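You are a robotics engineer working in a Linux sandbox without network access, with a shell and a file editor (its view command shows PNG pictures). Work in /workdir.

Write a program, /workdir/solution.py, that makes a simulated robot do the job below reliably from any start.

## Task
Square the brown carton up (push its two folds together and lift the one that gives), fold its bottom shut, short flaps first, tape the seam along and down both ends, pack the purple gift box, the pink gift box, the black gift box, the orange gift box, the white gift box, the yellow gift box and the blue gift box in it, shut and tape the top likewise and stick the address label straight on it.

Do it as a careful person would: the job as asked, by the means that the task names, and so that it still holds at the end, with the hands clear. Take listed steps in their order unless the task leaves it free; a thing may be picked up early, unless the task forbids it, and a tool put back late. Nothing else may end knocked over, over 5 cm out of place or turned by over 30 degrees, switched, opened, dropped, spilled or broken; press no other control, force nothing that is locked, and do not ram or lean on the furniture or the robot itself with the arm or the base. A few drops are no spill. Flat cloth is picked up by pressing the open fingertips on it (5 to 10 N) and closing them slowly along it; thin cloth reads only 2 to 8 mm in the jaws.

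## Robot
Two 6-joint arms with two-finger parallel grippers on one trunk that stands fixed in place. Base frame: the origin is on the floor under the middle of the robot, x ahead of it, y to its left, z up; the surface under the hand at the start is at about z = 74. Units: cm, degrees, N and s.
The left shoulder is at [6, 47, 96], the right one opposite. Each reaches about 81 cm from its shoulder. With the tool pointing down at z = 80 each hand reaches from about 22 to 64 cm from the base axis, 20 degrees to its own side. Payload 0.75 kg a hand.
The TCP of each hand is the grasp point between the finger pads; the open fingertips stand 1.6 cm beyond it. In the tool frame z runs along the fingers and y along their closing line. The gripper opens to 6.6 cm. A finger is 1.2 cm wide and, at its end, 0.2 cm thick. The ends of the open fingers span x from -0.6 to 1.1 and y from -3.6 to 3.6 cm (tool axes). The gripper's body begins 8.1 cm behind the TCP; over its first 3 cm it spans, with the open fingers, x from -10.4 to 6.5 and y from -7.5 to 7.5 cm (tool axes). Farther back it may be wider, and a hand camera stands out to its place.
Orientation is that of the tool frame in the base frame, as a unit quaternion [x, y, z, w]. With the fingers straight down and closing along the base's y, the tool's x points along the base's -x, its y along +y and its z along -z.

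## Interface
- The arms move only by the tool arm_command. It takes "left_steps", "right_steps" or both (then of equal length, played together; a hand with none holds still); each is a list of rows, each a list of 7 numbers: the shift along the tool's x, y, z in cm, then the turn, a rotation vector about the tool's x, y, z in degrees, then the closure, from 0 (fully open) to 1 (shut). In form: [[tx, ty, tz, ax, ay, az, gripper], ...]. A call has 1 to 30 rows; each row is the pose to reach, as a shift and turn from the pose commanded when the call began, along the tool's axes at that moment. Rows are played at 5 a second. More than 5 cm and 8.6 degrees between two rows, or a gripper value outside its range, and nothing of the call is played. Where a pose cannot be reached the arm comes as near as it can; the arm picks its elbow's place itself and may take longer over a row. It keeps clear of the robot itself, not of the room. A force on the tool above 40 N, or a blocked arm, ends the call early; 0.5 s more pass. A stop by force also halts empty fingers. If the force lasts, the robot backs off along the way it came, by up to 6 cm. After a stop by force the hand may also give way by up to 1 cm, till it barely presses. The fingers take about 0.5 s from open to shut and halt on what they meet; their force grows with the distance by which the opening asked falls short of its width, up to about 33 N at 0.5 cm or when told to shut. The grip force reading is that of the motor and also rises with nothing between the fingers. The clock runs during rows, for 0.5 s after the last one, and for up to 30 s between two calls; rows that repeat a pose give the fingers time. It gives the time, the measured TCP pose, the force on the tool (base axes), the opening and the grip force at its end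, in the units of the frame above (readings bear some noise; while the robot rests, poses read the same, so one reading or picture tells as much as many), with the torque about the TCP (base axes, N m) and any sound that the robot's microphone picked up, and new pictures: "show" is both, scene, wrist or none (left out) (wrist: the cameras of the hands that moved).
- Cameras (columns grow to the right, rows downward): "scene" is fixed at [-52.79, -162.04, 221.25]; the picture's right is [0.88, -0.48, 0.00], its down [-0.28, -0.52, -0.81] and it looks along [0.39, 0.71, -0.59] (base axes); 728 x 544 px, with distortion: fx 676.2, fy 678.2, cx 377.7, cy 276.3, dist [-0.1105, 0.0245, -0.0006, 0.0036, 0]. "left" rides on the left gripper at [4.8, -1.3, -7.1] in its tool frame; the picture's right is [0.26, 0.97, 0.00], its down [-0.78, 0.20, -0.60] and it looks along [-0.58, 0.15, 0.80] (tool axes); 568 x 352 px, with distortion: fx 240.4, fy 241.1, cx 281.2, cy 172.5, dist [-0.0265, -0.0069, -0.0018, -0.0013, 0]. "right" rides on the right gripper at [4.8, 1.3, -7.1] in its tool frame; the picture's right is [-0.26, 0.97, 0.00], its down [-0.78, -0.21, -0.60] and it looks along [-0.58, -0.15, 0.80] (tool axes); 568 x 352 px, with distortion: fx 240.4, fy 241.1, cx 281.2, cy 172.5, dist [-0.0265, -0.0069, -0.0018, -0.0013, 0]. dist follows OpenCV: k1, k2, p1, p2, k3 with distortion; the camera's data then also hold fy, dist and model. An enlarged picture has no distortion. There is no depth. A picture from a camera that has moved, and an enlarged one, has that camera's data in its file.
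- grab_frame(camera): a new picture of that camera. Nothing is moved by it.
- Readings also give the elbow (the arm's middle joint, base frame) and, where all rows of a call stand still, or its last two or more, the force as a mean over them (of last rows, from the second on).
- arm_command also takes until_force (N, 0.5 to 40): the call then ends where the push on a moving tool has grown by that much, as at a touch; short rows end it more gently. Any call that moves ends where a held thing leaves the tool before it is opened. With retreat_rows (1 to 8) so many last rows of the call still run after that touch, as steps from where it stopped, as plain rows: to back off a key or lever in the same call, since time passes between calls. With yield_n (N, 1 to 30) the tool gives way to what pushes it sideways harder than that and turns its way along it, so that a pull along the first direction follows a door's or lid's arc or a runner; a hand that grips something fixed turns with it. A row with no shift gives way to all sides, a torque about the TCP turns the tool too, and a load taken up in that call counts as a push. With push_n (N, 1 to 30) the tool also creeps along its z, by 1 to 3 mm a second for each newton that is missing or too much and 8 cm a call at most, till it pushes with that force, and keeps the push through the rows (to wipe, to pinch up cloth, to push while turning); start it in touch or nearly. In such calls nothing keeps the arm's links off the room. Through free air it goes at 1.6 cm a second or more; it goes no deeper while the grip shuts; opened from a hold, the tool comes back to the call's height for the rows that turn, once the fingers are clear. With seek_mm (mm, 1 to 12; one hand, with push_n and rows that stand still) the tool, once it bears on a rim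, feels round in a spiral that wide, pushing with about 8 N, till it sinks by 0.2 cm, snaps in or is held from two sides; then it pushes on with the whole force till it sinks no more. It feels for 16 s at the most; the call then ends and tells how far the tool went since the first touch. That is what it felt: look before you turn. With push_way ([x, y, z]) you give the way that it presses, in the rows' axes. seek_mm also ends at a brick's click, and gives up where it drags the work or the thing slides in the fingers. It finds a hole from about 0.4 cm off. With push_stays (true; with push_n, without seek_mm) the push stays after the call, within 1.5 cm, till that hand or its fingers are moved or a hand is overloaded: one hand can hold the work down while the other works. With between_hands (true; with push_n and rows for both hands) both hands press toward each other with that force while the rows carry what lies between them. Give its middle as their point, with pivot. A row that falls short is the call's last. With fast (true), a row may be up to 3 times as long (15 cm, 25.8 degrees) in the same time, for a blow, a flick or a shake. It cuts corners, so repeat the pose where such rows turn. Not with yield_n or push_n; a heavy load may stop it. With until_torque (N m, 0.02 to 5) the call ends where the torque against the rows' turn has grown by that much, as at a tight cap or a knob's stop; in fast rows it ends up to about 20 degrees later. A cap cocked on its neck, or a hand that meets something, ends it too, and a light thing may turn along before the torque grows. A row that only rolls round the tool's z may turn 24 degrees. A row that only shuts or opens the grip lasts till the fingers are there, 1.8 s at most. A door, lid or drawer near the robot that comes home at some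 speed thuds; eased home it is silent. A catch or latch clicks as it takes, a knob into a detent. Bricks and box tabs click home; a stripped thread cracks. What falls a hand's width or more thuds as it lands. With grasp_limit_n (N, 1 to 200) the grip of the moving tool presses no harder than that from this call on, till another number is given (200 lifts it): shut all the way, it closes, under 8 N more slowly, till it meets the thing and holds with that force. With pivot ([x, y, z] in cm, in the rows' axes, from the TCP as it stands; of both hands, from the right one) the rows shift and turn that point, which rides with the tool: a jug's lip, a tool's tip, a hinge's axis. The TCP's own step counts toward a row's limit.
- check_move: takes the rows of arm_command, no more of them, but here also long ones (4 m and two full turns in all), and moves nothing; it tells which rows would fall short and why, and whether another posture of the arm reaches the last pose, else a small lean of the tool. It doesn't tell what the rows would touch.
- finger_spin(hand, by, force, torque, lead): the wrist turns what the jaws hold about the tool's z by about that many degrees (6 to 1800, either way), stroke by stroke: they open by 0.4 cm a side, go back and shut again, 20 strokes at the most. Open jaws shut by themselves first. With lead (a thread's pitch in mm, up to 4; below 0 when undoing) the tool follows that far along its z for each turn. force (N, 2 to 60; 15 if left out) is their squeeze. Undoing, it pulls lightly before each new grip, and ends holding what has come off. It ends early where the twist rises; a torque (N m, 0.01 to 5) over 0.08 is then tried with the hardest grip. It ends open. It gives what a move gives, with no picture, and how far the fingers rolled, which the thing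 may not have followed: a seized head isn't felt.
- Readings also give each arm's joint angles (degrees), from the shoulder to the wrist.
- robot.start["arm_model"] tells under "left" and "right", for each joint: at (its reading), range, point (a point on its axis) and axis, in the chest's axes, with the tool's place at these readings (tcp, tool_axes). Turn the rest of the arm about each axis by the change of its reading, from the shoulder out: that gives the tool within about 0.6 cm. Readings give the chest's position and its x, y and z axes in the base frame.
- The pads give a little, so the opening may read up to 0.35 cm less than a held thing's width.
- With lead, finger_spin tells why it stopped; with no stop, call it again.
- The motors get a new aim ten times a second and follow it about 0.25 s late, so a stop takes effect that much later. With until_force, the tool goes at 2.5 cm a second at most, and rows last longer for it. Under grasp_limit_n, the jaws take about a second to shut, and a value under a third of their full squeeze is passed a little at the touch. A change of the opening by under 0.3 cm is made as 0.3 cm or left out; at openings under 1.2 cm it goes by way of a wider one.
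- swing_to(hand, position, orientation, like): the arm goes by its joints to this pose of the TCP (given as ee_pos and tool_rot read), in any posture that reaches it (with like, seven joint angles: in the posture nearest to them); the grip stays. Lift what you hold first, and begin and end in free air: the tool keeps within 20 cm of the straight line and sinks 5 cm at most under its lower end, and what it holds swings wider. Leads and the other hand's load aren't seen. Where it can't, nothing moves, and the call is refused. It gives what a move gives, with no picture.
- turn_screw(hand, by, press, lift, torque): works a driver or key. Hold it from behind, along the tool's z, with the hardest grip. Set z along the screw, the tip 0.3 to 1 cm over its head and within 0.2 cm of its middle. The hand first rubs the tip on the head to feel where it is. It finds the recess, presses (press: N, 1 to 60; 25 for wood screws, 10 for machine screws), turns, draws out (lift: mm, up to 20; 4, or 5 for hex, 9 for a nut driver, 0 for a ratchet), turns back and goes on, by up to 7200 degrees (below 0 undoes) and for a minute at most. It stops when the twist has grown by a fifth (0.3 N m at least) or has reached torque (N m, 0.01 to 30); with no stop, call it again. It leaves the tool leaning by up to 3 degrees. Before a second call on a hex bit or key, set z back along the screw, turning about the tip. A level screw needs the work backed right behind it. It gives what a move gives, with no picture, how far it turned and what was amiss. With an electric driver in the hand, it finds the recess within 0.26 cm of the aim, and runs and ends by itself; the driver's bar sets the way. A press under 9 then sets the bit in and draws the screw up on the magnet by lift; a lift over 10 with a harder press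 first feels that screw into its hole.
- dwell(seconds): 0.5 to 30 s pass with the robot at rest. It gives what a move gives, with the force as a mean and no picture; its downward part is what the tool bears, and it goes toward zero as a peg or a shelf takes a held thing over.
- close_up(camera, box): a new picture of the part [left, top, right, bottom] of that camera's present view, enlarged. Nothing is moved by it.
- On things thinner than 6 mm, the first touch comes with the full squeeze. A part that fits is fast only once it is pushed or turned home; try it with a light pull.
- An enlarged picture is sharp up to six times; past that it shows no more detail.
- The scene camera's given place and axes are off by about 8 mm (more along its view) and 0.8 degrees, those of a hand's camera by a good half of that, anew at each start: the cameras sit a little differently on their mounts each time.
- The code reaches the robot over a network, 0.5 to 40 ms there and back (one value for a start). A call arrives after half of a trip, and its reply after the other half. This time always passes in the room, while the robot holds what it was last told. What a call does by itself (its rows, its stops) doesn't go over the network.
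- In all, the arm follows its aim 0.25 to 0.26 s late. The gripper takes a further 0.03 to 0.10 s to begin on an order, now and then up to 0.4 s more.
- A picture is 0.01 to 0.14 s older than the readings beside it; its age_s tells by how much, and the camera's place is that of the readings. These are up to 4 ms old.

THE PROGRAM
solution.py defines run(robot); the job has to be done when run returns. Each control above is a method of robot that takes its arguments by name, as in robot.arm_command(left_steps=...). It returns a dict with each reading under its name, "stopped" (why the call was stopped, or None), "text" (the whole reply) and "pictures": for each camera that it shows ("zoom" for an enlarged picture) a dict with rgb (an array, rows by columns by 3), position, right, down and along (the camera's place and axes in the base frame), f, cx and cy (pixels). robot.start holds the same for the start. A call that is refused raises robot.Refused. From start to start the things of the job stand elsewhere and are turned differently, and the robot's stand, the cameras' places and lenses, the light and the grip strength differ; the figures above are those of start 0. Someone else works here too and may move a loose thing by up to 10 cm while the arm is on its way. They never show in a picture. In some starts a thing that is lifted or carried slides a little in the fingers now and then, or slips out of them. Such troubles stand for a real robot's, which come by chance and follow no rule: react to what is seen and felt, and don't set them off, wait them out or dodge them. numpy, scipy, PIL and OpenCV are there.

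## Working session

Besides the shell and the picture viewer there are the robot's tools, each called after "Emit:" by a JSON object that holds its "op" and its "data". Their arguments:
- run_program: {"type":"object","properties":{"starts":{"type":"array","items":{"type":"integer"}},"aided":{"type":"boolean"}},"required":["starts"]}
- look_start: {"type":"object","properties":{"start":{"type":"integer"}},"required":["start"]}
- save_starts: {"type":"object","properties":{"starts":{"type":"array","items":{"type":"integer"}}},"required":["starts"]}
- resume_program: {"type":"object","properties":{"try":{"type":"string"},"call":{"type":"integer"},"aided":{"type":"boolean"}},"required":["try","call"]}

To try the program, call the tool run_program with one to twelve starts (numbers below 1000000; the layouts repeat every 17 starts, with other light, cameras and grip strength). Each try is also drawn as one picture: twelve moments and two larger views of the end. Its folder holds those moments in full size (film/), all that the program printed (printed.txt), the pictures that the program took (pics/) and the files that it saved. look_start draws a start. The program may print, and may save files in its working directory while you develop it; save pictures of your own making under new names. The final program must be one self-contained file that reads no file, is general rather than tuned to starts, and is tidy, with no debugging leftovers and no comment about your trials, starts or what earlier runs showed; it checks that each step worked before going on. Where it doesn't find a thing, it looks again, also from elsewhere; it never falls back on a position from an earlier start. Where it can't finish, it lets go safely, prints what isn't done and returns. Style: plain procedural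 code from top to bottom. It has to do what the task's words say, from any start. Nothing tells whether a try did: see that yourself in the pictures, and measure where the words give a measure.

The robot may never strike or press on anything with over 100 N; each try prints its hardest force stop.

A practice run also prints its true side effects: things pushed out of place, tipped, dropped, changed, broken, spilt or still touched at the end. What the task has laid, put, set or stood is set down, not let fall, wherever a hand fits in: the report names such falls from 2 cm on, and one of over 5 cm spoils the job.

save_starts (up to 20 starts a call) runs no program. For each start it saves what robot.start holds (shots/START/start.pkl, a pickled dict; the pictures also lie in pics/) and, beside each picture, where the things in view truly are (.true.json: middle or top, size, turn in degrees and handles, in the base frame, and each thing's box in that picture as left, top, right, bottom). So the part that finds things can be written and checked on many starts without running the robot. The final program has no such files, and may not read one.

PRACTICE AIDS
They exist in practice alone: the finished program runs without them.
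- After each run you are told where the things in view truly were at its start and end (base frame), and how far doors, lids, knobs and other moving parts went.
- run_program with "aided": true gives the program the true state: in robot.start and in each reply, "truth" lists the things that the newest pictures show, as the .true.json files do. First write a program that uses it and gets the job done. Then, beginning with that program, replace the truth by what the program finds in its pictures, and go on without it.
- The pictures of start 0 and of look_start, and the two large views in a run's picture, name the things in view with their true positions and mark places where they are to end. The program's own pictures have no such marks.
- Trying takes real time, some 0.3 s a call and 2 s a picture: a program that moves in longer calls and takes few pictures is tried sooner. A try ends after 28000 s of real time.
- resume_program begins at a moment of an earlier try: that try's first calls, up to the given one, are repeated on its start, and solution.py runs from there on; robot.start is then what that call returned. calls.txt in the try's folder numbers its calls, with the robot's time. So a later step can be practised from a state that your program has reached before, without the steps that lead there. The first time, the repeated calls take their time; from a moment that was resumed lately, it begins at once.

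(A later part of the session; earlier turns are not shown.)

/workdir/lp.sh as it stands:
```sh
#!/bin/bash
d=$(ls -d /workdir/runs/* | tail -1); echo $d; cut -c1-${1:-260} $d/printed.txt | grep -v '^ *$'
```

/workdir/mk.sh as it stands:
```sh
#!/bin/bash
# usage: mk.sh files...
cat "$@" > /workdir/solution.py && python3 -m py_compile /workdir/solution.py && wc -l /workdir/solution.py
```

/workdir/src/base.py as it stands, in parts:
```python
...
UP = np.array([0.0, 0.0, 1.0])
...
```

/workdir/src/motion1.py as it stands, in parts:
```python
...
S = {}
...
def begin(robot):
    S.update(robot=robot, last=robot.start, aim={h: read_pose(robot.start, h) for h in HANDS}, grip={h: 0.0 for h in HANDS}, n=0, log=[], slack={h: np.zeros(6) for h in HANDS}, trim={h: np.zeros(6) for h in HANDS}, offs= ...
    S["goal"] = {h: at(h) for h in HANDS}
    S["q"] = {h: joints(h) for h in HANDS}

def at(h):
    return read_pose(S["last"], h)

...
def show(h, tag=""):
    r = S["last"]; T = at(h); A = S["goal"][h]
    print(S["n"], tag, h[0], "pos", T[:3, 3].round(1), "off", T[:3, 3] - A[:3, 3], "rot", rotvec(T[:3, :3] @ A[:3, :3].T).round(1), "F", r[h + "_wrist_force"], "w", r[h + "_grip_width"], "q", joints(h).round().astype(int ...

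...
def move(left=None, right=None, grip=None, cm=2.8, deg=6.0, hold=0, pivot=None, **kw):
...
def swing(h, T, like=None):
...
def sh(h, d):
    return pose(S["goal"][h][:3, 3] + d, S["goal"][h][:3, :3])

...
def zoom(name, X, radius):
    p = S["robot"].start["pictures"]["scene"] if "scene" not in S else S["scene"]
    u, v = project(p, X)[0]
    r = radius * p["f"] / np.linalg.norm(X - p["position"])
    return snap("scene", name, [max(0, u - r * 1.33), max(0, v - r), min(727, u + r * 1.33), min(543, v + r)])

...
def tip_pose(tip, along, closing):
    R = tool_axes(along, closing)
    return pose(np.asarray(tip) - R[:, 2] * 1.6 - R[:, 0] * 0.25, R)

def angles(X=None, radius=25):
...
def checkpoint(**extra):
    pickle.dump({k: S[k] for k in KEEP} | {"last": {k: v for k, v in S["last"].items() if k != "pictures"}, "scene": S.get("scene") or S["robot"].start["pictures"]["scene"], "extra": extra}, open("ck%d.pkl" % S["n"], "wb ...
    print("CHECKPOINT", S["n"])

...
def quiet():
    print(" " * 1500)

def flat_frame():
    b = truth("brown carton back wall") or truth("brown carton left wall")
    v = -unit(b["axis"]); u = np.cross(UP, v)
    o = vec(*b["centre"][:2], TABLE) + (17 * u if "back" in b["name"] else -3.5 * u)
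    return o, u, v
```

Emit:
{"op": "run_program", "data": {"starts": [12], "aided": true}}

```text
start 12: the program ran to its end; ended at 65 s after 48 calls; force stops 3, the hardest at 52 N; side effects: none; picture: runs/011_start12/film.png
truly, at the start (base frame, cm): purple gift box middle [25.7, 24.2, 75.9], turned -144.0 degrees; brown carton inside top [30.2, 7.5, 82.8], turned -90.0 degrees; pink gift box middle [43.5, 41.7, 75.9], turned -77.0 degrees; black gift box middle [54.0, 21.2, 75.9], turned 89.0 degrees; orange gift box middle [27.3, 44.6, 75.9], turned -160.0 degrees; white gift box middle [28.1, -44.1, 75.9], turned -8.0 degrees; yellow gift box middle [57.5, -46.8, 75.9], turned -39.0 degrees; blue gift box middle [34.7, -53.6, 75.9], turned -169.0 degrees; address label middle [46.2, 31.0, 81.5], turned -90.0 degrees; brown carton back wall middle [34.7, -9.5, 75.2], turned to 178.0 degrees (shut 90.0, open 0.0); brown carton back bottom flap middle [25.3, -9.5, 75.2], turned to 0.0 degrees (shut 90.0, open 0.0); brown carton back top flap middle [44.1, -9.5, 75.2], turned to 0.0 degrees (shut 90.0, open 0.0); brown carton left wall middle [34.7, 11.0, 74.9], turned to 2.0 degrees (shut 90.0, open 0.0); brown carton left bottom flap middle [25.7, 11.0, 74.9], turned to 0.0 degrees (shut 90.0, open 0.0); brown carton front bottom flap middle [25.3, 7.5, 74.2], turned to 0.0 degrees (shut 90.0, open 0.0); red tape gun middle [35.6, -32.6, 76.9], turned 2.0 degrees
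truly, at the end (base frame, cm): purple gift box middle [25.7, 24.2, 75.9], turned -144.0 degrees; brown carton inside top [30.6, 2.6, 82.8], turned -91.0 degrees; pink gift box middle [43.5, 41.7, 75.9], turned -77.0 degrees; black gift box middle [54.0, 21.2, 75.9], turned 89.0 degrees; orange gift box middle [27.3, 44.6, 75.9], turned -160.0 degrees; white gift box middle [28.1, -44.1, 75.9], turned -8.0 degrees; yellow gift box middle [57.5, -46.8, 75.9], turned -39.0 degrees; blue gift box middle [34.7, -53.6, 75.9], turned -169.0 degrees; address label middle [46.2, 31.0, 81.5], turned -90.0 degrees; red tape gun middle [39.0, -34.5, 76.9], turned -8.0 degrees; brown carton left wall middle [35.1, 6.1, 74.9], turned to 2.0 degrees (shut 90.0, open 0.0); brown carton right wall middle [34.9, -18.0, 74.5], turned to 2.0 degrees (shut 90.0, open 0.0); brown carton left top flap middle [44.1, 6.0, 74.9], turned to 0.0 degrees (shut 90.0, open 0.0); brown carton left bottom flap middle [26.1, 6.2, 74.9], turned to 0.0 degrees (shut 90.0, open 0.0); brown carton right top flap middle [43.9, -18.0, 74.5], turned to -0.0 degrees (shut 90.0, open 0.0); brown carton back wall middle [34.9, -14.4, 75.2], turned to 178.0 degrees (shut 90.0, open 0.0)
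truly, parts that move: brown carton back wall turns from 90 (shut) to 0 (open) degrees: 178 at the start, 178 to 178 on the way, 178 at the end; brown carton back bottom flap turns from 90 (shut) to 0 (open) degrees: 0 at the start, 0 to 0 on the way, 0 at the end; brown carton back top flap turns from 90 (shut) to 0 (open) degrees: 0 at the start, 0 to 0 on the way, 0 at the end; brown carton left wall turns from 90 (shut) to 0 (open) degrees: 2 at the start, 2 to 2 on the way, 2 at the end; brown carton left bottom flap turns from 90 (shut) to 0 (open) degrees: 0 at the start, 0 to 0 on the way, 0 at the end; brown carton front bottom flap turns from 90 (shut) to 0 (open) degrees: 0 at the start, 0 to 0 on the way, 0 at the end; brown carton left top flap turns from 90 (shut) to 0 (open) degrees: 0 at the start, 0 to 0 on the way, 0 at the end; brown carton front top flap turns from 90 (shut) to 0 (open) degrees: 0 at the start, 0 to 0 on the way, 0 at the end
] off [0. 0. 0.] rot [0. 0. 0.] F [1.0, 1.3, 5.8] w 0.0 q [ 10  24 132  77  42 -59]
STOP 41 stopped in row 7 (right hand): the force on the tool passed its limit at 41 N (the readings are from after the stop); the commanded pose is now the measured one
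42  l pos [36.1 14.1 77.1] off [ 0.35 -0.15  0.81] rot [-0.6 -0.7  0.1] F [-4.1, 3.7, 0.9] w 0.0 q [ 34  32 118  84  33 -43]
42  r pos [ 36.5 -25.8  78.8] off [ 0.13 -0.09  0.33] rot [ 0.3 -0.1 -0.1] F [-4.1, -3.1, 3.3] w 0.0 q [ 15  24 131  82  40 -59]
CHECKPOINT 42
43  l pos [36.1 14.  77.2] off [ 0.41 -0.26  0.87] rot [-0.7 -0.8  0.2] F [-2.6, 2.5, 1.8] w 0.0 q [ 34  32 118  84  33 -43]
43  r pos [ 36.6 -25.7  81.8] off [0.23 0.02 0.28] rot [-0.  -0.4 -0. ] F [4.5, 1.2, -4.9] w 0.0 q [ 15  19 131  76  40 -51]
    44 bT 0; bW 178; fT 0; i ([30.6, 2.6, 82.8], -91.0, None); lB 0; lT 0; lW 2; g ([39.0, -34.5, 76.9], -8.0, 0)
    48 bT 0; bW 178; fT 0; i ([30.6, 2.6, 82.8], -91.0, None); lB 0; lT 0; lW 2; g ([39.0, -34.5, 76.9], -8.0, 0)
```

```bash
cd /workdir; ./lp.sh 200
```

```text
/workdir/runs/011_start12
4  l pos [34.7 21.  76. ] off [-0.01  0.12  0.69] rot [-0.3  0.2  0. ] F [-13.7, 16.2, 27.4] w 2.34 q [  32   27  123   52   26 -105]
4  r pos [ 35.  -23.1  76.1] off [0.25 0.3  0.83] rot [ 0.7 -0.9  0.7] F [-6.3, -0.4, 15.1] w 2.55 q [  28   25  126   55   26 -112]
6  l pos [35.1 20.2 76.2] off [0.39 1.53 0.05] rot [0.6 0.5 1.2] F [-12.5, 28.5, 20.4] w 2.55 q [ 33  27 122  48  26 -99]
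6  r pos [ 35.3 -22.4  76.7] off [ 0.57 -1.66  0.05] rot [-0.5  0.4 -1.7] F [-10.8, -31.2, 20.2] w 2.52 q [  30   25  124   48   27 -102]
CHECKPOINT 6
7  l pos [34.8 18.9 76.3] off [0.11 0.14 0.21] rot [-0.1  0.   0.4] F [-2.2, 4.7, 4.9] w 2.61 q [ 35  27 120  49  26 -98]
7  r pos [ 34.6 -20.8  79.6] off [-0.07 -0.07 -0.12] rot [-0.2  0.   0. ] F [-1.8, -1.3, -4.7] w 2.61 q [ 32  21 123  43  30 -94]
    8 bB 0; bT 0; bW 178; i ([30.5, 6.0, 82.8], -89.0, None); lB 0; lT 0; lW 2; g ([35.5, -33.9, 76.9], 1.0, 0)
    12 bB 0; bT 0; bW 178; i ([30.5, 5.8, 82.8], -89.0, None); lB 0; lT 0; lW 2; g ([35.5, -33.9, 76.9], 1.0, 0)
16  l pos [34.9 19.6 75.9] off [0.07 0.04 0.79] rot [-0.7 -0.2  0. ] F [-13.0, 12.5, 24.2] w 2.73 q [  29   29  126   80   31 -134]
16  r pos [ 36.  -24.7  77. ] off [0.76 0.63 1.9 ] rot [ 1.5 -2.1  0. ] F [-12.8, -3.7, 35.5] w 2.55 q [  20   26  129   76   35 -140]
18  l pos [34.9 17.5 76.2] off [0.07 0.11 0.11] rot [-0.2 -0.2 -0. ] F [-4.0, 4.9, 4.9] w 2.61 q [  32   30  123   78   30 -129]
18  r pos [ 35.1 -22.7  77.6] off [-0.09 -0.05 -0.01] rot [ 0.1 -0.   0. ] F [-4.2, -2.9, 3.9] w 2.61 q [  24   25  127   72   34 -130]
CHECKPOINT 18
19  l pos [34.9 17.5 76.2] off [0.08 0.05 0.09] rot [-0.2 -0.2  0. ] F [-3.1, 3.3, 2.8] w 2.61 q [  32   30  123   78   30 -129]
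19  r pos [ 35.2 -22.6  80.5] off [-0.07  0.04 -0.12] rot [ 0.1  0.  -0.1] F [1.2, 0.2, -3.9] w 2.61 q [  24   20  127   65   36 -122]
    20 bB 0; bT 0; bW 178; i ([30.5, 4.4, 82.8], -90.0, None); lB 0; lT 0; lW 2; g ([35.6, -35.5, 76.9], 2.0, 0)
    24 bB 0; bT 0; bW 178; i ([30.5, 4.3, 82.8], -90.0, None); lB 0; lT 0; lW 2; g ([35.6, -35.5, 76.9], 2.0, 0)
STOP 28 stopped in row 5 (right hand): the force on the tool passed its limit at 52 N (the readings are from after the stop); the commanded pose is now the measured one
28  l pos [35.2 18.  75.6] off [0. 0. 0.] rot [0. 0. 0.] F [0.3, -1.9, 3.1] w 0.0 q [ 33  30 121  66  28 -27]
28  r pos [ 36.4 -26.2  77.4] off [0. 0. 0.] rot [0. 0. 0.] F [1.1, 2.1, 8.2] w 0.0 q [ 19  24 129  67  32 -41]
30  l pos [35.6 15.8 76. ] off [ 0.33 -0.13  0.73] rot [-0.4 -1.   0.3] F [-3.7, 4.3, 3.0] w 0.0 q [ 36  31 118  65  26 -23]
30  r pos [ 36.5 -24.5  77.2] off [ 1.23 -0.24  1.5 ] rot [ 0.5 -2.1 -1. ] F [-4.5, -8.5, 20.6] w 0.0 q [ 23  24 127  66  30 -36]
CHECKPOINT 30
31  l pos [35.6 15.7 76. ] off [ 0.38 -0.17  0.75] rot [-0.4 -1.   0.2] F [-3.4, 3.5, 2.8] w 0.0 q [ 36  31 118  65  26 -22]
31  r pos [ 35.4 -24.4  79.1] off [ 0.2  -0.11  0.44] rot [-0.1 -0.5 -0.5] F [4.9, 2.3, -4.4] w 0.0 q [ 23  21 128  59  32 -28]
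    32 bB 0; bT 0; bW 178; i ([30.6, 2.6, 82.9], -90.0, None); lB 0; lT 0; lW 2; g ([36.3, -34.5, 76.9], -2.0, 0)
    36 bB 0; bT 0; bW 178; i ([30.6, 2.6, 82.8], -91.0, None); lB 0; lT 0; lW 2; g ([37.0, -36.7, 76.9], -2.0, 0)
STOP 40 stopped in row 3 (right hand): the force on the tool passed its limit at 40 N (the readings are from after the stop); the commanded pose is now the measured one
40  l pos [35.4 16.7 76.4] off [0. 0. 0.] rot [0. 0. 0.] F [1.0, -1.4, -2.1] w 0.0 q [ 31  32 122  83  34 -45]
40  r pos [ 36.1 -28.6  78.5] off [0. 0. 0.] rot [0. 0. 0.] F [1.0, 1.3, 5.8] w 0.0 q [ 10  24 132  77  42 -59]
STOP 41 stopped in row 7 (right hand): the force on the tool passed its limit at 41 N (the readings are from after the stop); the commanded pose is now the measured one
42  l pos [36.1 14.1 77.1] off [ 0.35 -0.15  0.81] rot [-0.6 -0.7  0.1] F [-4.1, 3.7, 0.9] w 0.0 q [ 34  32 118  84  33 -43]
42  r pos [ 36.5 -25.8  78.8] off [ 0.13 -0.09  0.33] rot [ 0.3 -0.1 -0.1] F [-4.1, -3.1, 3.3] w 0.0 q [ 15  24 131  82  40 -59]
CHECKPOINT 42
43  l pos [36.1 14.  77.2] off [ 0.41 -0.26  0.87] rot [-0.7 -0.8  0.2] F [-2.6, 2.5, 1.8] w 0.0 q [ 34  32 118  84  33 -43]
43  r pos [ 36.6 -25.7  81.8] off [0.23 0.02 0.28] rot [-0.  -0.4 -0. ] F [4.5, 1.2, -4.9] w 0.0 q [ 15  19 131  76  40 -51]
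    44 bT 0; bW 178; fT 0; i ([30.6, 2.6, 82.8], -91.0, None); lB 0; lT 0; lW 2; g ([39.0, -34.5, 76.9], -8.0, 0)
    48 bT 0; bW 178; fT 0; i ([30.6, 2.6, 82.8], -91.0, None); lB 0; lT 0; lW 2; g ([39.0, -34.5, 76.9], -8.0, 0)
```

```bash
cd /workdir && cat > w/e3.py <<'E'

def run(robot):
    begin(robot)
    o, u, v = flat_frame()
    P = lambda a, b, c: o + a * u + b * v + c * UP
    for tl, tr, mode in [(24, 20, "u"), (24, 8, "u"), (12, 24, "u")]:
        dl = -UP * np.cos(np.radians(tl)) - u * np.sin(np.radians(tl)); dr = -UP * np.cos(np.radians(tr)) + u * np.sin(np.radians(tr))
        L = lambda a, c: tip_pose(P(a, -2, c), dl, u)
        R = lambda a, c: tip_pose(P(a, -2, c), dr, u)
        swing("left", L(13.0, 8)); swing("right", R(-30.3, 8)); S["grip"] = {"left": 1, "right": 1}
        move(left=L(13.0, 2), right=R(-30.3, 2))
        move(left=L(13.0, -0.3), right=R(-30.3, -0.3), cm=0.5); show("left"); show("right")
        zl = at("left")[2, 3] - S["goal"]["left"][2, 3] - 0.3; zr = at("right")[2, 3] - S["goal"]["right"][2, 3] - 0.3
        move(left=L(13.0, zl + 0.1), right=R(-30.3, zr + 0.3), cm=0.5)
        move(left=sh("left", -u * 2.0 - UP * 0.2), right=sh("right", u * 2.7), cm=0.5); show("left"); show("right")
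        zoom("l%d" % S["n"], P(12, -2, 1), 6); zoom("r%d" % S["n"], P(-29, -2, 1), 6)
        checkpoint(o=o, u=u, v=v)
        move(right=sh("right", UP * 3), cm=0.5); show("left"); show("right"); angles()
        move(right=sh("right", -UP * 3), cm=0.5)
        move(left=sh("left", u * 2.0), right=sh("right", -u * 2.7), cm=0.5)
        move(left=sh("left", UP * 8), right=sh("right", UP * 8)); angles()
        o, u, v = flat_frame()
    quiet()
E
./mk.sh src/base.py src/motion1.py w/e3.py
```

```text
315 /workdir/solution.py
```

Emit:
{"op": "run_program", "data": {"starts": [14], "aided": true}}

```text
start 14: the program ran to its end; ended at 45 s after 42 calls; force stops 0; side effects: none; picture: runs/012_start14/film.png
truly, at the start (base frame, cm): brown carton middle [45.9, 2.7, 74.2], turned -89.0 degrees; purple gift box middle [57.8, 40.5, 75.9], turned -136.0 degrees; brown carton inside top [41.4, 2.6, 82.8], turned -89.0 degrees; pink gift box middle [43.4, 30.6, 75.9], turned -79.0 degrees; black gift box middle [35.3, 38.9, 75.9], turned 1.0 degrees; orange gift box middle [43.5, 44.0, 75.9], turned 94.0 degrees; white gift box middle [33.1, -46.1, 75.9], turned 173.0 degrees; yellow gift box middle [46.2, -47.7, 75.9], turned 86.0 degrees; blue gift box middle [57.9, -45.5, 75.9], turned 121.0 degrees; address label middle [62.5, 25.3, 81.5], turned -79.0 degrees; brown carton left bottom flap middle [36.9, 6.1, 74.9], turned to 0.0 degrees (shut 90.0, open 0.0); brown carton back bottom flap middle [36.8, -14.4, 75.2], turned to 0.0 degrees (shut 90.0, open 0.0); brown carton left wall middle [45.9, 6.2, 74.9], turned to 2.0 degrees (shut 90.0, open 0.0); brown carton right bottom flap middle [37.2, -17.9, 74.5], turned to -0.0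 degrees (shut 90.0, open 0.0); brown carton front bottom flap middle [36.5, 2.5, 74.2], turned to 0.0 degrees (shut 90.0, open 0.0); brown carton back wall middle [46.2, -14.3, 75.2], turned to 178.0 degrees (shut 90.0, open 0.0)
truly, at the end (base frame, cm): brown carton middle [46.9, 2.7, 74.2], turned -90.0 degrees; purple gift box middle [57.8, 40.5, 75.9], turned -136.0 degrees; brown carton inside top [42.4, 2.7, 82.8], turned -90.0 degrees; pink gift box middle [43.4, 30.6, 75.9], turned -79.0 degrees; black gift box middle [35.3, 38.9, 75.9], turned 1.0 degrees; orange gift box middle [43.5, 44.0, 75.9], turned 94.0 degrees; white gift box middle [33.1, -46.1, 75.9], turned 173.0 degrees; yellow gift box middle [46.2, -47.7, 75.9], turned 86.0 degrees; blue gift box middle [57.9, -45.5, 75.9], turned 121.0 degrees; address label middle [62.5, 25.3, 81.5], turned -79.0 degrees; red tape gun middle [48.5, -36.0, 76.9], turned -4.0 degrees; brown carton left wall middle [46.9, 6.2, 74.9], turned to 2.0 degrees (shut 90.0, open 0.0); brown carton right wall middle [47.0, -17.9, 74.5], turned to 2.0 degrees (shut 90.0, open 0.0); brown carton left bottom flap middle [37.9, 6.1, 74.9], turned to 0.0 degrees (shut 90.0, open 0.0); brown carton right bottom flap middle [38.0, -17.9, 74.5], turned to -0.0 degrees (shut 90.0, open 0.0); brown carton back wall middle [47.0, -14.3, 75.2], turned to 178.0 degrees (shut 90.0, open 0.0)
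truly, parts that move: brown carton left bottom flap turns from 90 (shut) to 0 (open) degrees: 0 at the start, 0 to 0 on the way, 0 at the end; brown carton back bottom flap turns from 90 (shut) to 0 (open) degrees: 0 at the start, 0 to 0 on the way, 0 at the end; brown carton left wall turns from 90 (shut) to 0 (open) degrees: 2 at the start, 2 to 2 on the way, 2 at the end; brown carton right bottom flap turns from 90 (shut) to 0 (open) degrees: -0 at the start, -0 to -0 on the way, -0 at the end; brown carton front bottom flap turns from 90 (shut) to 0 (open) degrees: 0 at the start, 0 to 0 on the way, 0 at the end; brown carton back wall turns from 90 (shut) to 0 (open) degrees: 178 at the start, 178 to 178 on the way, 178 at the end; brown carton left top flap turns from 90 (shut) to 0 (open) degrees: 0 at the start, 0 to 0 on the way, 0 at the end; brown carton front top flap turns from 90 (shut) to 0 (open) degrees: 0 at the start, 0 to 0 on the way, 0 at the end
2  0.59] rot [-0.1 -0.1 -0.4] F [-4.9, 5.3, 10.5] w 0.0 q [35 41 90 14 43 25]
32  r pos [ 44.9 -28.2  75.6] off [-0.15 -0.02  0.39] rot [0.  0.3 0.1] F [-10.3, -4.2, 11.7] w 0.0 q [ 15  35 107  39  39 -16]
34  l pos [45.2 15.3 76.1] off [0.49 1.17 0.34] rot [ 0.9 -0.   0.5] F [-11.0, 19.8, 10.9] w 0.0 q [35 42 86 13 46 28]
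34  r pos [ 45.6 -27.1  75.8] off [ 0.5  -1.62  0.  ] rot [-0.7 -0.2 -0.8] F [-7.3, -16.9, 7.3] w 0.0 q [ 17  35 105  37  39 -12]
CHECKPOINT 36
37  l pos [45.3 15.3 76.1] off [0.6  1.18 0.36] rot [ 0.9 -0.1  0.5] F [-9.1, 17.9, 10.1] w 0.0 q [35 42 86 13 46 28]
37  r pos [ 45.5 -27.   78.4] off [ 0.45 -1.52 -0.5 ] rot [-1.2 -0.1 -0.7] F [1.7, -12.3, -3.7] w 0.0 q [ 17  31 105  34  42  -8]
    38 C ([47.1, 2.6, 74.9], -90.0, 3); bW 178; i ([42.7, 3.2, 83.6], -90.0, None); lB 0; lW 2; rB 0; rW 2; g ([48.5, -36.0, 76.9], -4.0, 0)
    42 C ([46.9, 2.7, 74.2], -90.0, 0); bW 178; i ([42.4, 2.7, 82.8], -90.0, None); lB 0; lW 2; rB 0; rW 2; g ([48.5, -36.0, 76.9], -4.0, 0)
```

```bash
cd /workdir; ./lp.sh 200
```

```text
/workdir/runs/012_start14
4  l pos [44.2 16.3 76. ] off [ 0.11 -0.03  0.82] rot [-0.2 -0.4 -0.5] F [-8.6, 8.4, 13.2] w 0.0 q [30 39 97 36 37  2]
4  r pos [ 44.4 -28.   75.6] off [-0.14  0.18  0.36] rot [0.1 0.2 0.1] F [-6.2, -0.4, 6.7] w 0.0 q [ 18  34 107  33  38  -9]
6  l pos [44.6 15.5 76. ] off [0.47 1.19 0.08] rot [ 0.8 -0.   0.8] F [-9.3, 17.3, 8.6] w 0.0 q [32 40 95 33 37  8]
6  r pos [ 45.2 -27.1  75.9] off [ 0.59 -1.66  0.06] rot [-0.9 -0.4 -0.5] F [-6.3, -16.9, 5.0] w 0.0 q [ 19  34 105  30  38  -5]
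CHECKPOINT 8
9  l pos [44.7 15.5 76. ] off [0.51 1.18 0.09] rot [ 0.8 -0.   0.8] F [-7.4, 16.8, 8.0] w 0.0 q [32 40 95 33 37  8]
9  r pos [ 45.  -27.   78.5] off [ 0.49 -1.52 -0.4 ] rot [-0.9 -0.1 -0.7] F [0.2, -13.3, -0.7] w 0.0 q [ 19  30 105  28  41  -2]
    10 C ([46.3, 2.6, 74.9], -89.0, 4); bW 178; i ([41.9, 3.1, 83.6], -89.0, None); lB 0; lW 2; rB 0; rW 2; g ([47.9, -35.5, 76.9], -4.0, 0)
    14 C ([46.3, 2.7, 74.2], -89.0, 0); bW 178; i ([41.8, 2.6, 82.9], -89.0, None); lB 0; lW 2; rB 0; rW 2; g ([47.9, -35.6, 76.9], -4.0, 0)
18  l pos [44.2 16.4 75.9] off [-0.17  0.02  0.78] rot [-0.4  0.1 -0.5] F [-11.1, 10.5, 16.0] w 0.0 q [30 39 97 36 37  2]
18  r pos [ 44.8 -27.7  75.6] off [-0.02  0.1   0.3 ] rot [0.1 0.1 0.3] F [-0.6, 0.0, 7.3] w 0.0 q [ 23  34 103  12  40  13]
20  l pos [44.9 15.5 76.2] off [0.52 1.2  0.32] rot [ 0.5 -0.2  0.6] F [-11.6, 21.8, 13.1] w 0.0 q [31 40 94 34 38  7]
20  r pos [ 45.3 -27.   76. ] off [ 0.56 -1.91  0.13] rot [-1.2 -0.1 -0.4] F [-8.8, -20.9, 8.9] w 0.0 q [ 24  35 101   9  42  17]
CHECKPOINT 22
23  l pos [45.  15.5 76.2] off [0.63 1.17 0.34] rot [ 0.3 -0.2  0.8] F [-8.8, 18.5, 11.8] w 0.0 q [31 40 94 33 38  7]
23  r pos [ 45.1 -26.9  78.3] off [ 0.37 -1.8  -0.61] rot [-1.4  0.5 -0.5] F [-0.9, -13.8, -3.5] w 0.0 q [ 24  32 100   9  46  18]
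    24 C ([46.9, 2.6, 74.8], -90.0, 3); bW 178; i ([42.5, 3.1, 83.5], -90.0, None); lB 0; lW 2; rB 0; rW 2; g ([47.9, -35.6, 76.9], -4.0, 0)
    28 C ([46.6, 2.8, 74.2], -90.0, 0); bW 178; i ([42.2, 2.7, 82.8], -90.0, None); lB 0; lW 2; rB 0; rW 2; g ([47.9, -35.6, 76.9], -4.0, 0)
32  l pos [44.6 16.1 75.9] off [-0.05  0.02  0.59] rot [-0.1 -0.1 -0.4] F [-4.9, 5.3, 10.5] w 0.0 q [35 41 90 14 43 25]
32  r pos [ 44.9 -28.2  75.6] off [-0.15 -0.02  0.39] rot [0.  0.3 0.1] F [-10.3, -4.2, 11.7] w 0.0 q [ 15  35 107  39  39 -16]
34  l pos [45.2 15.3 76.1] off [0.49 1.17 0.34] rot [ 0.9 -0.   0.5] F [-11.0, 19.8, 10.9] w 0.0 q [35 42 86 13 46 28]
34  r pos [ 45.6 -27.1  75.8] off [ 0.5  -1.62  0.  ] rot [-0.7 -0.2 -0.8] F [-7.3, -16.9, 7.3] w 0.0 q [ 17  35 105  37  39 -12]
CHECKPOINT 36
37  l pos [45.3 15.3 76.1] off [0.6  1.18 0.36] rot [ 0.9 -0.1  0.5] F [-9.1, 17.9, 10.1] w 0.0 q [35 42 86 13 46 28]
37  r pos [ 45.5 -27.   78.4] off [ 0.45 -1.52 -0.5 ] rot [-1.2 -0.1 -0.7] F [1.7, -12.3, -3.7] w 0.0 q [ 17  31 105  34  42  -8]
    38 C ([47.1, 2.6, 74.9], -90.0, 3); bW 178; i ([42.7, 3.2, 83.6], -90.0, None); lB 0; lW 2; rB 0; rW 2; g ([48.5, -36.0, 76.9], -4.0, 0)
    42 C ([46.9, 2.7, 74.2], -90.0, 0); bW 178; i ([42.4, 2.7, 82.8], -90.0, None); lB 0; lW 2; rB 0; rW 2; g ([48.5, -36.0, 76.9], -4.0, 0)
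```

```bash
cd /workdir; ls; ls src w runs; cat src/base.py; cat src/motion1.py
```

```text
__pycache__
lp.sh
mk.sh
pics
runs
shots
solution.py
src
start0
w
runs:
002_start13
003_start13
004_start15
005_start13
006_start13
007_start13
008_start13
009_start6
010_start6
011_start12
012_start14

src:
base.py
motion0.py
motion1.py

w:
dev.py
e1.py
e2.py
e3.py
e4.py
e5.py
m.png
m0.png
m1.png
m2.png
mos.py
t1.py
t2.py
t3.py
t4.py
t5.py
t6.py
t7.py
truths.py
import numpy as np
import cv2
from scipy.spatial.transform import Rotation

HANDS = ("left", "right")
UP = np.array([0.0, 0.0, 1.0])
TABLE = 74.0
UPPER_ARM, FOREARM, HAND_LENGTH, ELBOW_OFFSET = 30.6, 30.0, 20.0, 11.27
JOINT_LOW = np.array([-175.0, -104.0, 2.0, -175.0, -105.0, -175.0])
JOINT_HIGH = np.array([175.0, 70.0, 178.0, 175.0, 126.0, 175.0])
SHOULDER = {"left": np.array([6.0, 47.0, 96.0]), "right": np.array([6.0, -47.0, 96.0])}
SIDE = {"left": 1.0, "right": -1.0}


def vec(*values):
    return np.array(values, float)


def unit(v):
    v = np.asarray(v, float)
    return v / np.linalg.norm(v)


def turn(axis, degrees):
    return Rotation.from_rotvec(unit(axis) * np.radians(degrees)).as_matrix()


def pose(position, axes=None):
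    T = np.eye(4)
    T[:3, 3] = position
    if axes is not None:
        T[:3, :3] = axes
    return T


def inv(T):
    return pose(-T[:3, :3].T @ T[:3, 3], T[:3, :3].T)


def apply(T, points):
    return np.asarray(points, float) @ T[:3, :3].T + T[:3, 3]


def rotvec(R):
    return np.degrees(Rotation.from_matrix(R).as_rotvec())


def from_rotvec(v):
    return Rotation.from_rotvec(np.radians(v)).as_matrix()


def tool_axes(along, closing):
    """Tool frame with the fingers along `along`, closing as near to `closing` as can be."""
    z = unit(along)
    y = unit(np.asarray(closing, float) - z * np.dot(closing, z))
    return np.column_stack([np.cross(y, z), y, z])


def heading(degrees):
    return vec(np.cos(np.radians(degrees)), np.sin(np.radians(degrees)), 0.0)


def wrap(degrees, period=360.0):
    return (degrees + period / 2) % period - period / 2


def blend(A, B, t):
    return pose(A[:3, 3] + t * (B[:3, 3] - A[:3, 3]),
                A[:3, :3] @ from_rotvec(t * rotvec(A[:3, :3].T @ B[:3, :3])))


def rot_y(d):
    c, s = np.cos(np.radians(d)), np.sin(np.radians(d))
    return np.array([[c, 0, s], [0, 1, 0], [-s, 0, c]])


def rot_z(d):
    c, s = np.cos(np.radians(d)), np.sin(np.radians(d))
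    return np.array([[c, -s, 0], [s, c, 0], [0, 0, 1]])


def arm_frames(hand, q):
    """Elbow, wrist and tool pose for the six joint angles."""
    s = SIDE[hand]
    waist = rot_z(-s * q[0])
    elbow = SHOULDER[hand] + waist @ rot_y(q[1] + ELBOW_OFFSET) @ UP * UPPER_ARM
    fore = waist @ rot_y(q[1] + q[2])
    wrist = elbow + fore @ UP * FOREARM
    axes = fore @ rot_z(-s * q[3]) @ rot_y(q[4]) @ rot_z(-s * q[5])
    return elbow, wrist, pose(wrist + axes[:, 2] * HAND_LENGTH, axes)


def arm_postures(hand, T):
    """Both wrist postures (elbow up) that give this tool pose, each with its margin to the joint limits."""
    s = SIDE[hand]
    w = T[:3, 3] - T[:3, 2] * HAND_LENGTH - SHOULDER[hand]
    reach = np.linalg.norm(w)
    cosine = (reach ** 2 - UPPER_ARM ** 2 - FOREARM ** 2) / (2 * UPPER_ARM * FOREARM)
    if abs(cosine) > 1:
        return []
    bend = np.arccos(cosine)
    upper = np.degrees(np.arctan2(np.hypot(w[0], w[1]), w[2])
                       - np.arctan2(FOREARM * np.sin(bend), UPPER_ARM + FOREARM * cosine))
    q = [-s * np.degrees(np.arctan2(w[1], w[0])), upper - ELBOW_OFFSET, np.degrees(bend) + ELBOW_OFFSET]
    M = (rot_z(-s * q[0]) @ rot_y(q[1] + q[2])).T @ T[:3, :3]
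    pitch = np.degrees(np.arccos(np.clip(M[2, 2], -1, 1)))
    first, last = np.degrees(np.arctan2(M[1, 2], M[0, 2])), np.degrees(np.arctan2(M[2, 1], -M[2, 0]))
    out = []
    for a, b, c in ((first, pitch, last), (wrap(first + 180), -pitch, wrap(last + 180))):
        full = np.array(q + [-s * a, b, -s * c])
        margin = min((full - JOINT_LOW).min(), (JOINT_HIGH - full).min(), np.degrees(bend) - 10)
        out.append((full, margin))
    return out

import pickle, os
from PIL import Image
np.set_printoptions(precision=2, suppress=True, linewidth=200)
S = {}
FRICTION = vec(0.12, 0.85, 0.37, 0.12, 0.16, 0.23)
SAG_GAIN = vec(0.0, 0.155, 0.08, 0.8, 0.4, 1.0)
SAG_BIAS = vec(0.0, 0.15, 0.0, 0.0, 0.0, 0.0)

def joint_lines(hand, q):
    elbow, wrist, T = arm_frames(hand, q)
    s = SIDE[hand]
    waist = rot_z(-s * q[0])
    fore = waist @ rot_y(q[1] + q[2])
    axes = np.array([-s * UP, waist[:, 1], waist[:, 1], -s * fore[:, 2], (fore @ rot_z(-s * q[3]))[:, 1], -s * T[:3, 2]])
    return axes, np.array([SHOULDER[hand], SHOULDER[hand], elbow, wrist, wrist, wrist]), T

def sag(hand, q):
    axes, points, T = joint_lines(hand, q)
    masses = [(0.8, points[1] + 0.7 * (points[2] - points[1]), 1), (0.75, points[2] + 0.6 * (points[3] - points[2]), 2), (0.9, apply(T, vec(-1, 0, -13)), 5)]
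    torque = np.zeros(6)
    for kg, centre, last in masses:
        torque[:last + 1] += (np.cross((centre - points) / 100, -9.81 * kg * UP) * axes).sum(1)[:last + 1]
    return SAG_BIAS + SAG_GAIN * torque

def read_pose(r, h):
    return pose(r[h + "_ee_pos"], Rotation.from_quat(r[h + "_tool_rot"]).as_matrix())

def joints(h):
    return np.delete(S["last"][h + "_joint angles"], 2)

def solve(h, T, near):
    P = arm_postures(h, T)
    if not P:
        raise ValueError("out of reach %s %s" % (h, T[:3, 3]))
    return min(P, key=lambda p: np.abs(p[0] - near).sum())

def begin(robot):
    S.update(robot=robot, last=robot.start, aim={h: read_pose(robot.start, h) for h in HANDS}, grip={h: 0.0 for h in HANDS}, n=0, log=[], slack={h: np.zeros(6) for h in HANDS}, trim={h: np.zeros(6) for h in HANDS}, offs={h: np.zeros(6) for h in HANDS})
    S["goal"] = {h: at(h) for h in HANDS}
    S["q"] = {h: joints(h) for h in HANDS}

def at(h):
    return read_pose(S["last"], h)

def note(r):
    S["n"] += 1
    if "left_ee_pos" in r: S["last"] = r
    return r

def show(h, tag=""):
    r = S["last"]; T = at(h); A = S["goal"][h]
    print(S["n"], tag, h[0], "pos", T[:3, 3].round(1), "off", T[:3, 3] - A[:3, 3], "rot", rotvec(T[:3, :3] @ A[:3, :3].T).round(1), "F", r[h + "_wrist_force"], "w", r[h + "_grip_width"], "q", joints(h).round().astype(int))

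def rows_for(h, poses, grips):
    I = inv(S["aim"][h])
    return [[float(v) for v in (*(I @ T)[:3, 3], *rotvec((I @ T)[:3, :3]), g)] for T, g in zip(poses, grips)]

def move(left=None, right=None, grip=None, cm=2.8, deg=6.0, hold=0, pivot=None, **kw):
    goals = {h: (g if isinstance(g, list) else [g]) for h, g in (("left", left), ("right", right)) if g is not None}
    tracks = {h: [] for h in goals}
    prev = {h: S["goal"][h] for h in goals}
    for k in range(max(len(g) for g in goals.values())):
        nxt = {h: g[min(k, len(g) - 1)] for h, g in goals.items()}
        n = max(int(np.ceil(max(np.linalg.norm(nxt[h][:3, 3] - prev[h][:3, 3]) / cm, np.linalg.norm(rotvec(prev[h][:3, :3].T @ nxt[h][:3, :3])) / deg, 1e-6) - 1e-9)) for h in goals)
        for h in goals:
            tracks[h] += [blend(prev[h], nxt[h], (i + 1) / n) for i in range(n)]
        prev = nxt
    plan = {}
    for h in goals:
        tracks[h] += [tracks[h][-1]] * hold
        if grip is not None:
            S["grip"][h] = grip.get(h, S["grip"][h]) if isinstance(grip, dict) else grip
        q, slack, plan[h] = S["q"][h], S["slack"][h], []
        worst = 99
        for T in tracks[h]:
            new, m = solve(h, T, q); worst = min(worst, m)
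            if np.abs(new - q).max() > 30: print("JUMP", h, q, new)
            slack = np.clip(slack + (new - q) / 0.15, -1, 1); q = new
            plan[h].append((T, q, slack, arm_frames(h, q - sag(h, q) + FRICTION * slack + S["trim"][h])[2]))
        if worst < 0: print("LIMIT", h, worst)
    total = len(next(iter(plan.values())))
    for i in range(0, total, 30):
        args = {h + "_steps": rows_for(h, [x[3] for x in t[i:i + 30]], [S["grip"][h]] * 30) for h, t in plan.items()}
        r = note(S["robot"].arm_command(**args, **kw))
        for h, t in plan.items():
            S["goal"][h], S["q"][h], S["slack"][h], S["aim"][h] = t[i:i + 30][-1]
        if r["stopped"]:
            print("STOP", S["n"], r["stopped"])
            for h in plan:
                S["aim"][h] = at(h); S["goal"][h] = at(h); S["q"][h] = joints(h); S["slack"][h] = np.zeros(6)
            break
    return r

def swing(h, T, like=None):
    q = solve(h, T, S["q"][h] if like is None else like)[0]
    slack = np.clip((q - joints(h)) / 0.5, -1, 1)
    qc = q - sag(h, q) + FRICTION * slack + S["trim"][h]
    A = arm_frames(h, qc)[2]
    r = note(S["robot"].swing_to(hand=h, position=[float(v) for v in A[:3, 3]], orientation=[float(v) for v in Rotation.from_matrix(A[:3, :3]).as_quat()], like=[float(v) for v in np.insert(qc, 2, 0.0)]))
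    S["goal"][h], S["q"][h], S["slack"][h], S["aim"][h] = T, q, slack, A
    if r["stopped"]: print("STOP", r["stopped"])
    return r

def grip(h, g, rows=3, **kw):
    S["grip"][h] = g
    r = note(S["robot"].arm_command(**{h + "_steps": [[0, 0, 0, 0, 0, 0, g]] * rows}, **kw))
    if r["stopped"]: print("STOP", r["stopped"])

def sh(h, d):
    return pose(S["goal"][h][:3, 3] + d, S["goal"][h][:3, :3])

def snap(cam, name=None, box=None):
    r = S["robot"].grab_frame(camera=cam) if box is None else S["robot"].close_up(camera=cam, box=[int(b) for b in box])
    note(r)
    p = next(iter(r["pictures"].values()))
    S["truth"] = r.get("truth")
    if name:
        Image.fromarray(p["rgb"]).save(name + ".png")
        pickle.dump(p | {"truth": r.get("truth"), "tools": {h: at(h) for h in HANDS}, "q": {h: joints(h) for h in HANDS}}, open(name + ".pkl", "wb"))
    return p

def project(p, X):
    d = np.atleast_2d(X) - p["position"]
    z = d @ p["along"]
    x, y = d @ p["right"] / z, d @ p["down"] / z
    if "dist" in p:
        k1, k2, p1, p2, k3 = p["dist"]
        r2 = x * x + y * y
        g = 1 + r2 * (k1 + r2 * (k2 + r2 * k3))
        x, y = x * g + 2 * p1 * x * y + p2 * (r2 + 2 * x * x), y * g + p1 * (r2 + 2 * y * y) + 2 * p2 * x * y
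    return np.column_stack([p["cx"] + p["f"] * x, p["cy"] + p.get("fy", p["f"]) * y])

def zoom(name, X, radius):
    p = S["robot"].start["pictures"]["scene"] if "scene" not in S else S["scene"]
    u, v = project(p, X)[0]
    r = radius * p["f"] / np.linalg.norm(X - p["position"])
    return snap("scene", name, [max(0, u - r * 1.33), max(0, v - r), min(727, u + r * 1.33), min(543, v + r)])

def truth(name, t=None):
    t = t or S.get("truth") or S["robot"].start["truth"]
    t = t["things"] if isinstance(t, dict) else t
    return next((x for x in t if x["name"] == name), None)

def down(p, yaw=0.0):
    return pose(p, tool_axes(-UP, heading(yaw + 90)))

def tip_pose(tip, along, closing):
    R = tool_axes(along, closing)
    return pose(np.asarray(tip) - R[:, 2] * 1.6 - R[:, 0] * 0.25, R)

def angles(X=None, radius=25):
    name = "s%03d" % (S["n"] + 1)
    if X is None: snap("scene", name)
    else: zoom(name, X, radius)
    t = S["truth"]; t = t["things"] if isinstance(t, dict) else t
    short = lambda s: "".join(w[0] for w in s.replace("brown carton", "").replace("bottom", "B").replace("top", "T").replace("flap", "").replace("wall", "W").replace("red tape", "").split()) or "C"
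    print("   ", S["n"], "; ".join("%s %s" % (short(x["name"]), "%d" % x["now"] if "now" in x else (x.get("centre", x.get("top")), x.get("yaw"), x.get("tilt"))) for x in sorted(t, key=lambda x: x["name"]) if "carton" in x["name"] or "tape" in x["name"]))
    return t

KEEP = ("aim", "grip", "n", "goal", "q", "slack", "trim", "offs")
def checkpoint(**extra):
    pickle.dump({k: S[k] for k in KEEP} | {"last": {k: v for k, v in S["last"].items() if k != "pictures"}, "scene": S.get("scene") or S["robot"].start["pictures"]["scene"], "extra": extra}, open("ck%d.pkl" % S["n"], "wb"))
    print("CHECKPOINT", S["n"])

def resume(robot, run, n):
    import glob
    c = pickle.load(open(glob.glob("/workdir/runs/%03d_*/ck%d.pkl" % (run, n))[0], "rb"))
    S.update(robot=robot, log=[], **{k: c[k] for k in KEEP + ("last", "scene")})
    return c["extra"]

def quiet():
    print(" " * 1500)

def flat_frame():
    b = truth("brown carton back wall") or truth("brown carton left wall")
    v = -unit(b["axis"]); u = np.cross(UP, v)
    o = vec(*b["centre"][:2], TABLE) + (17 * u if "back" in b["name"] else -3.5 * u)
    return o, u, v
```

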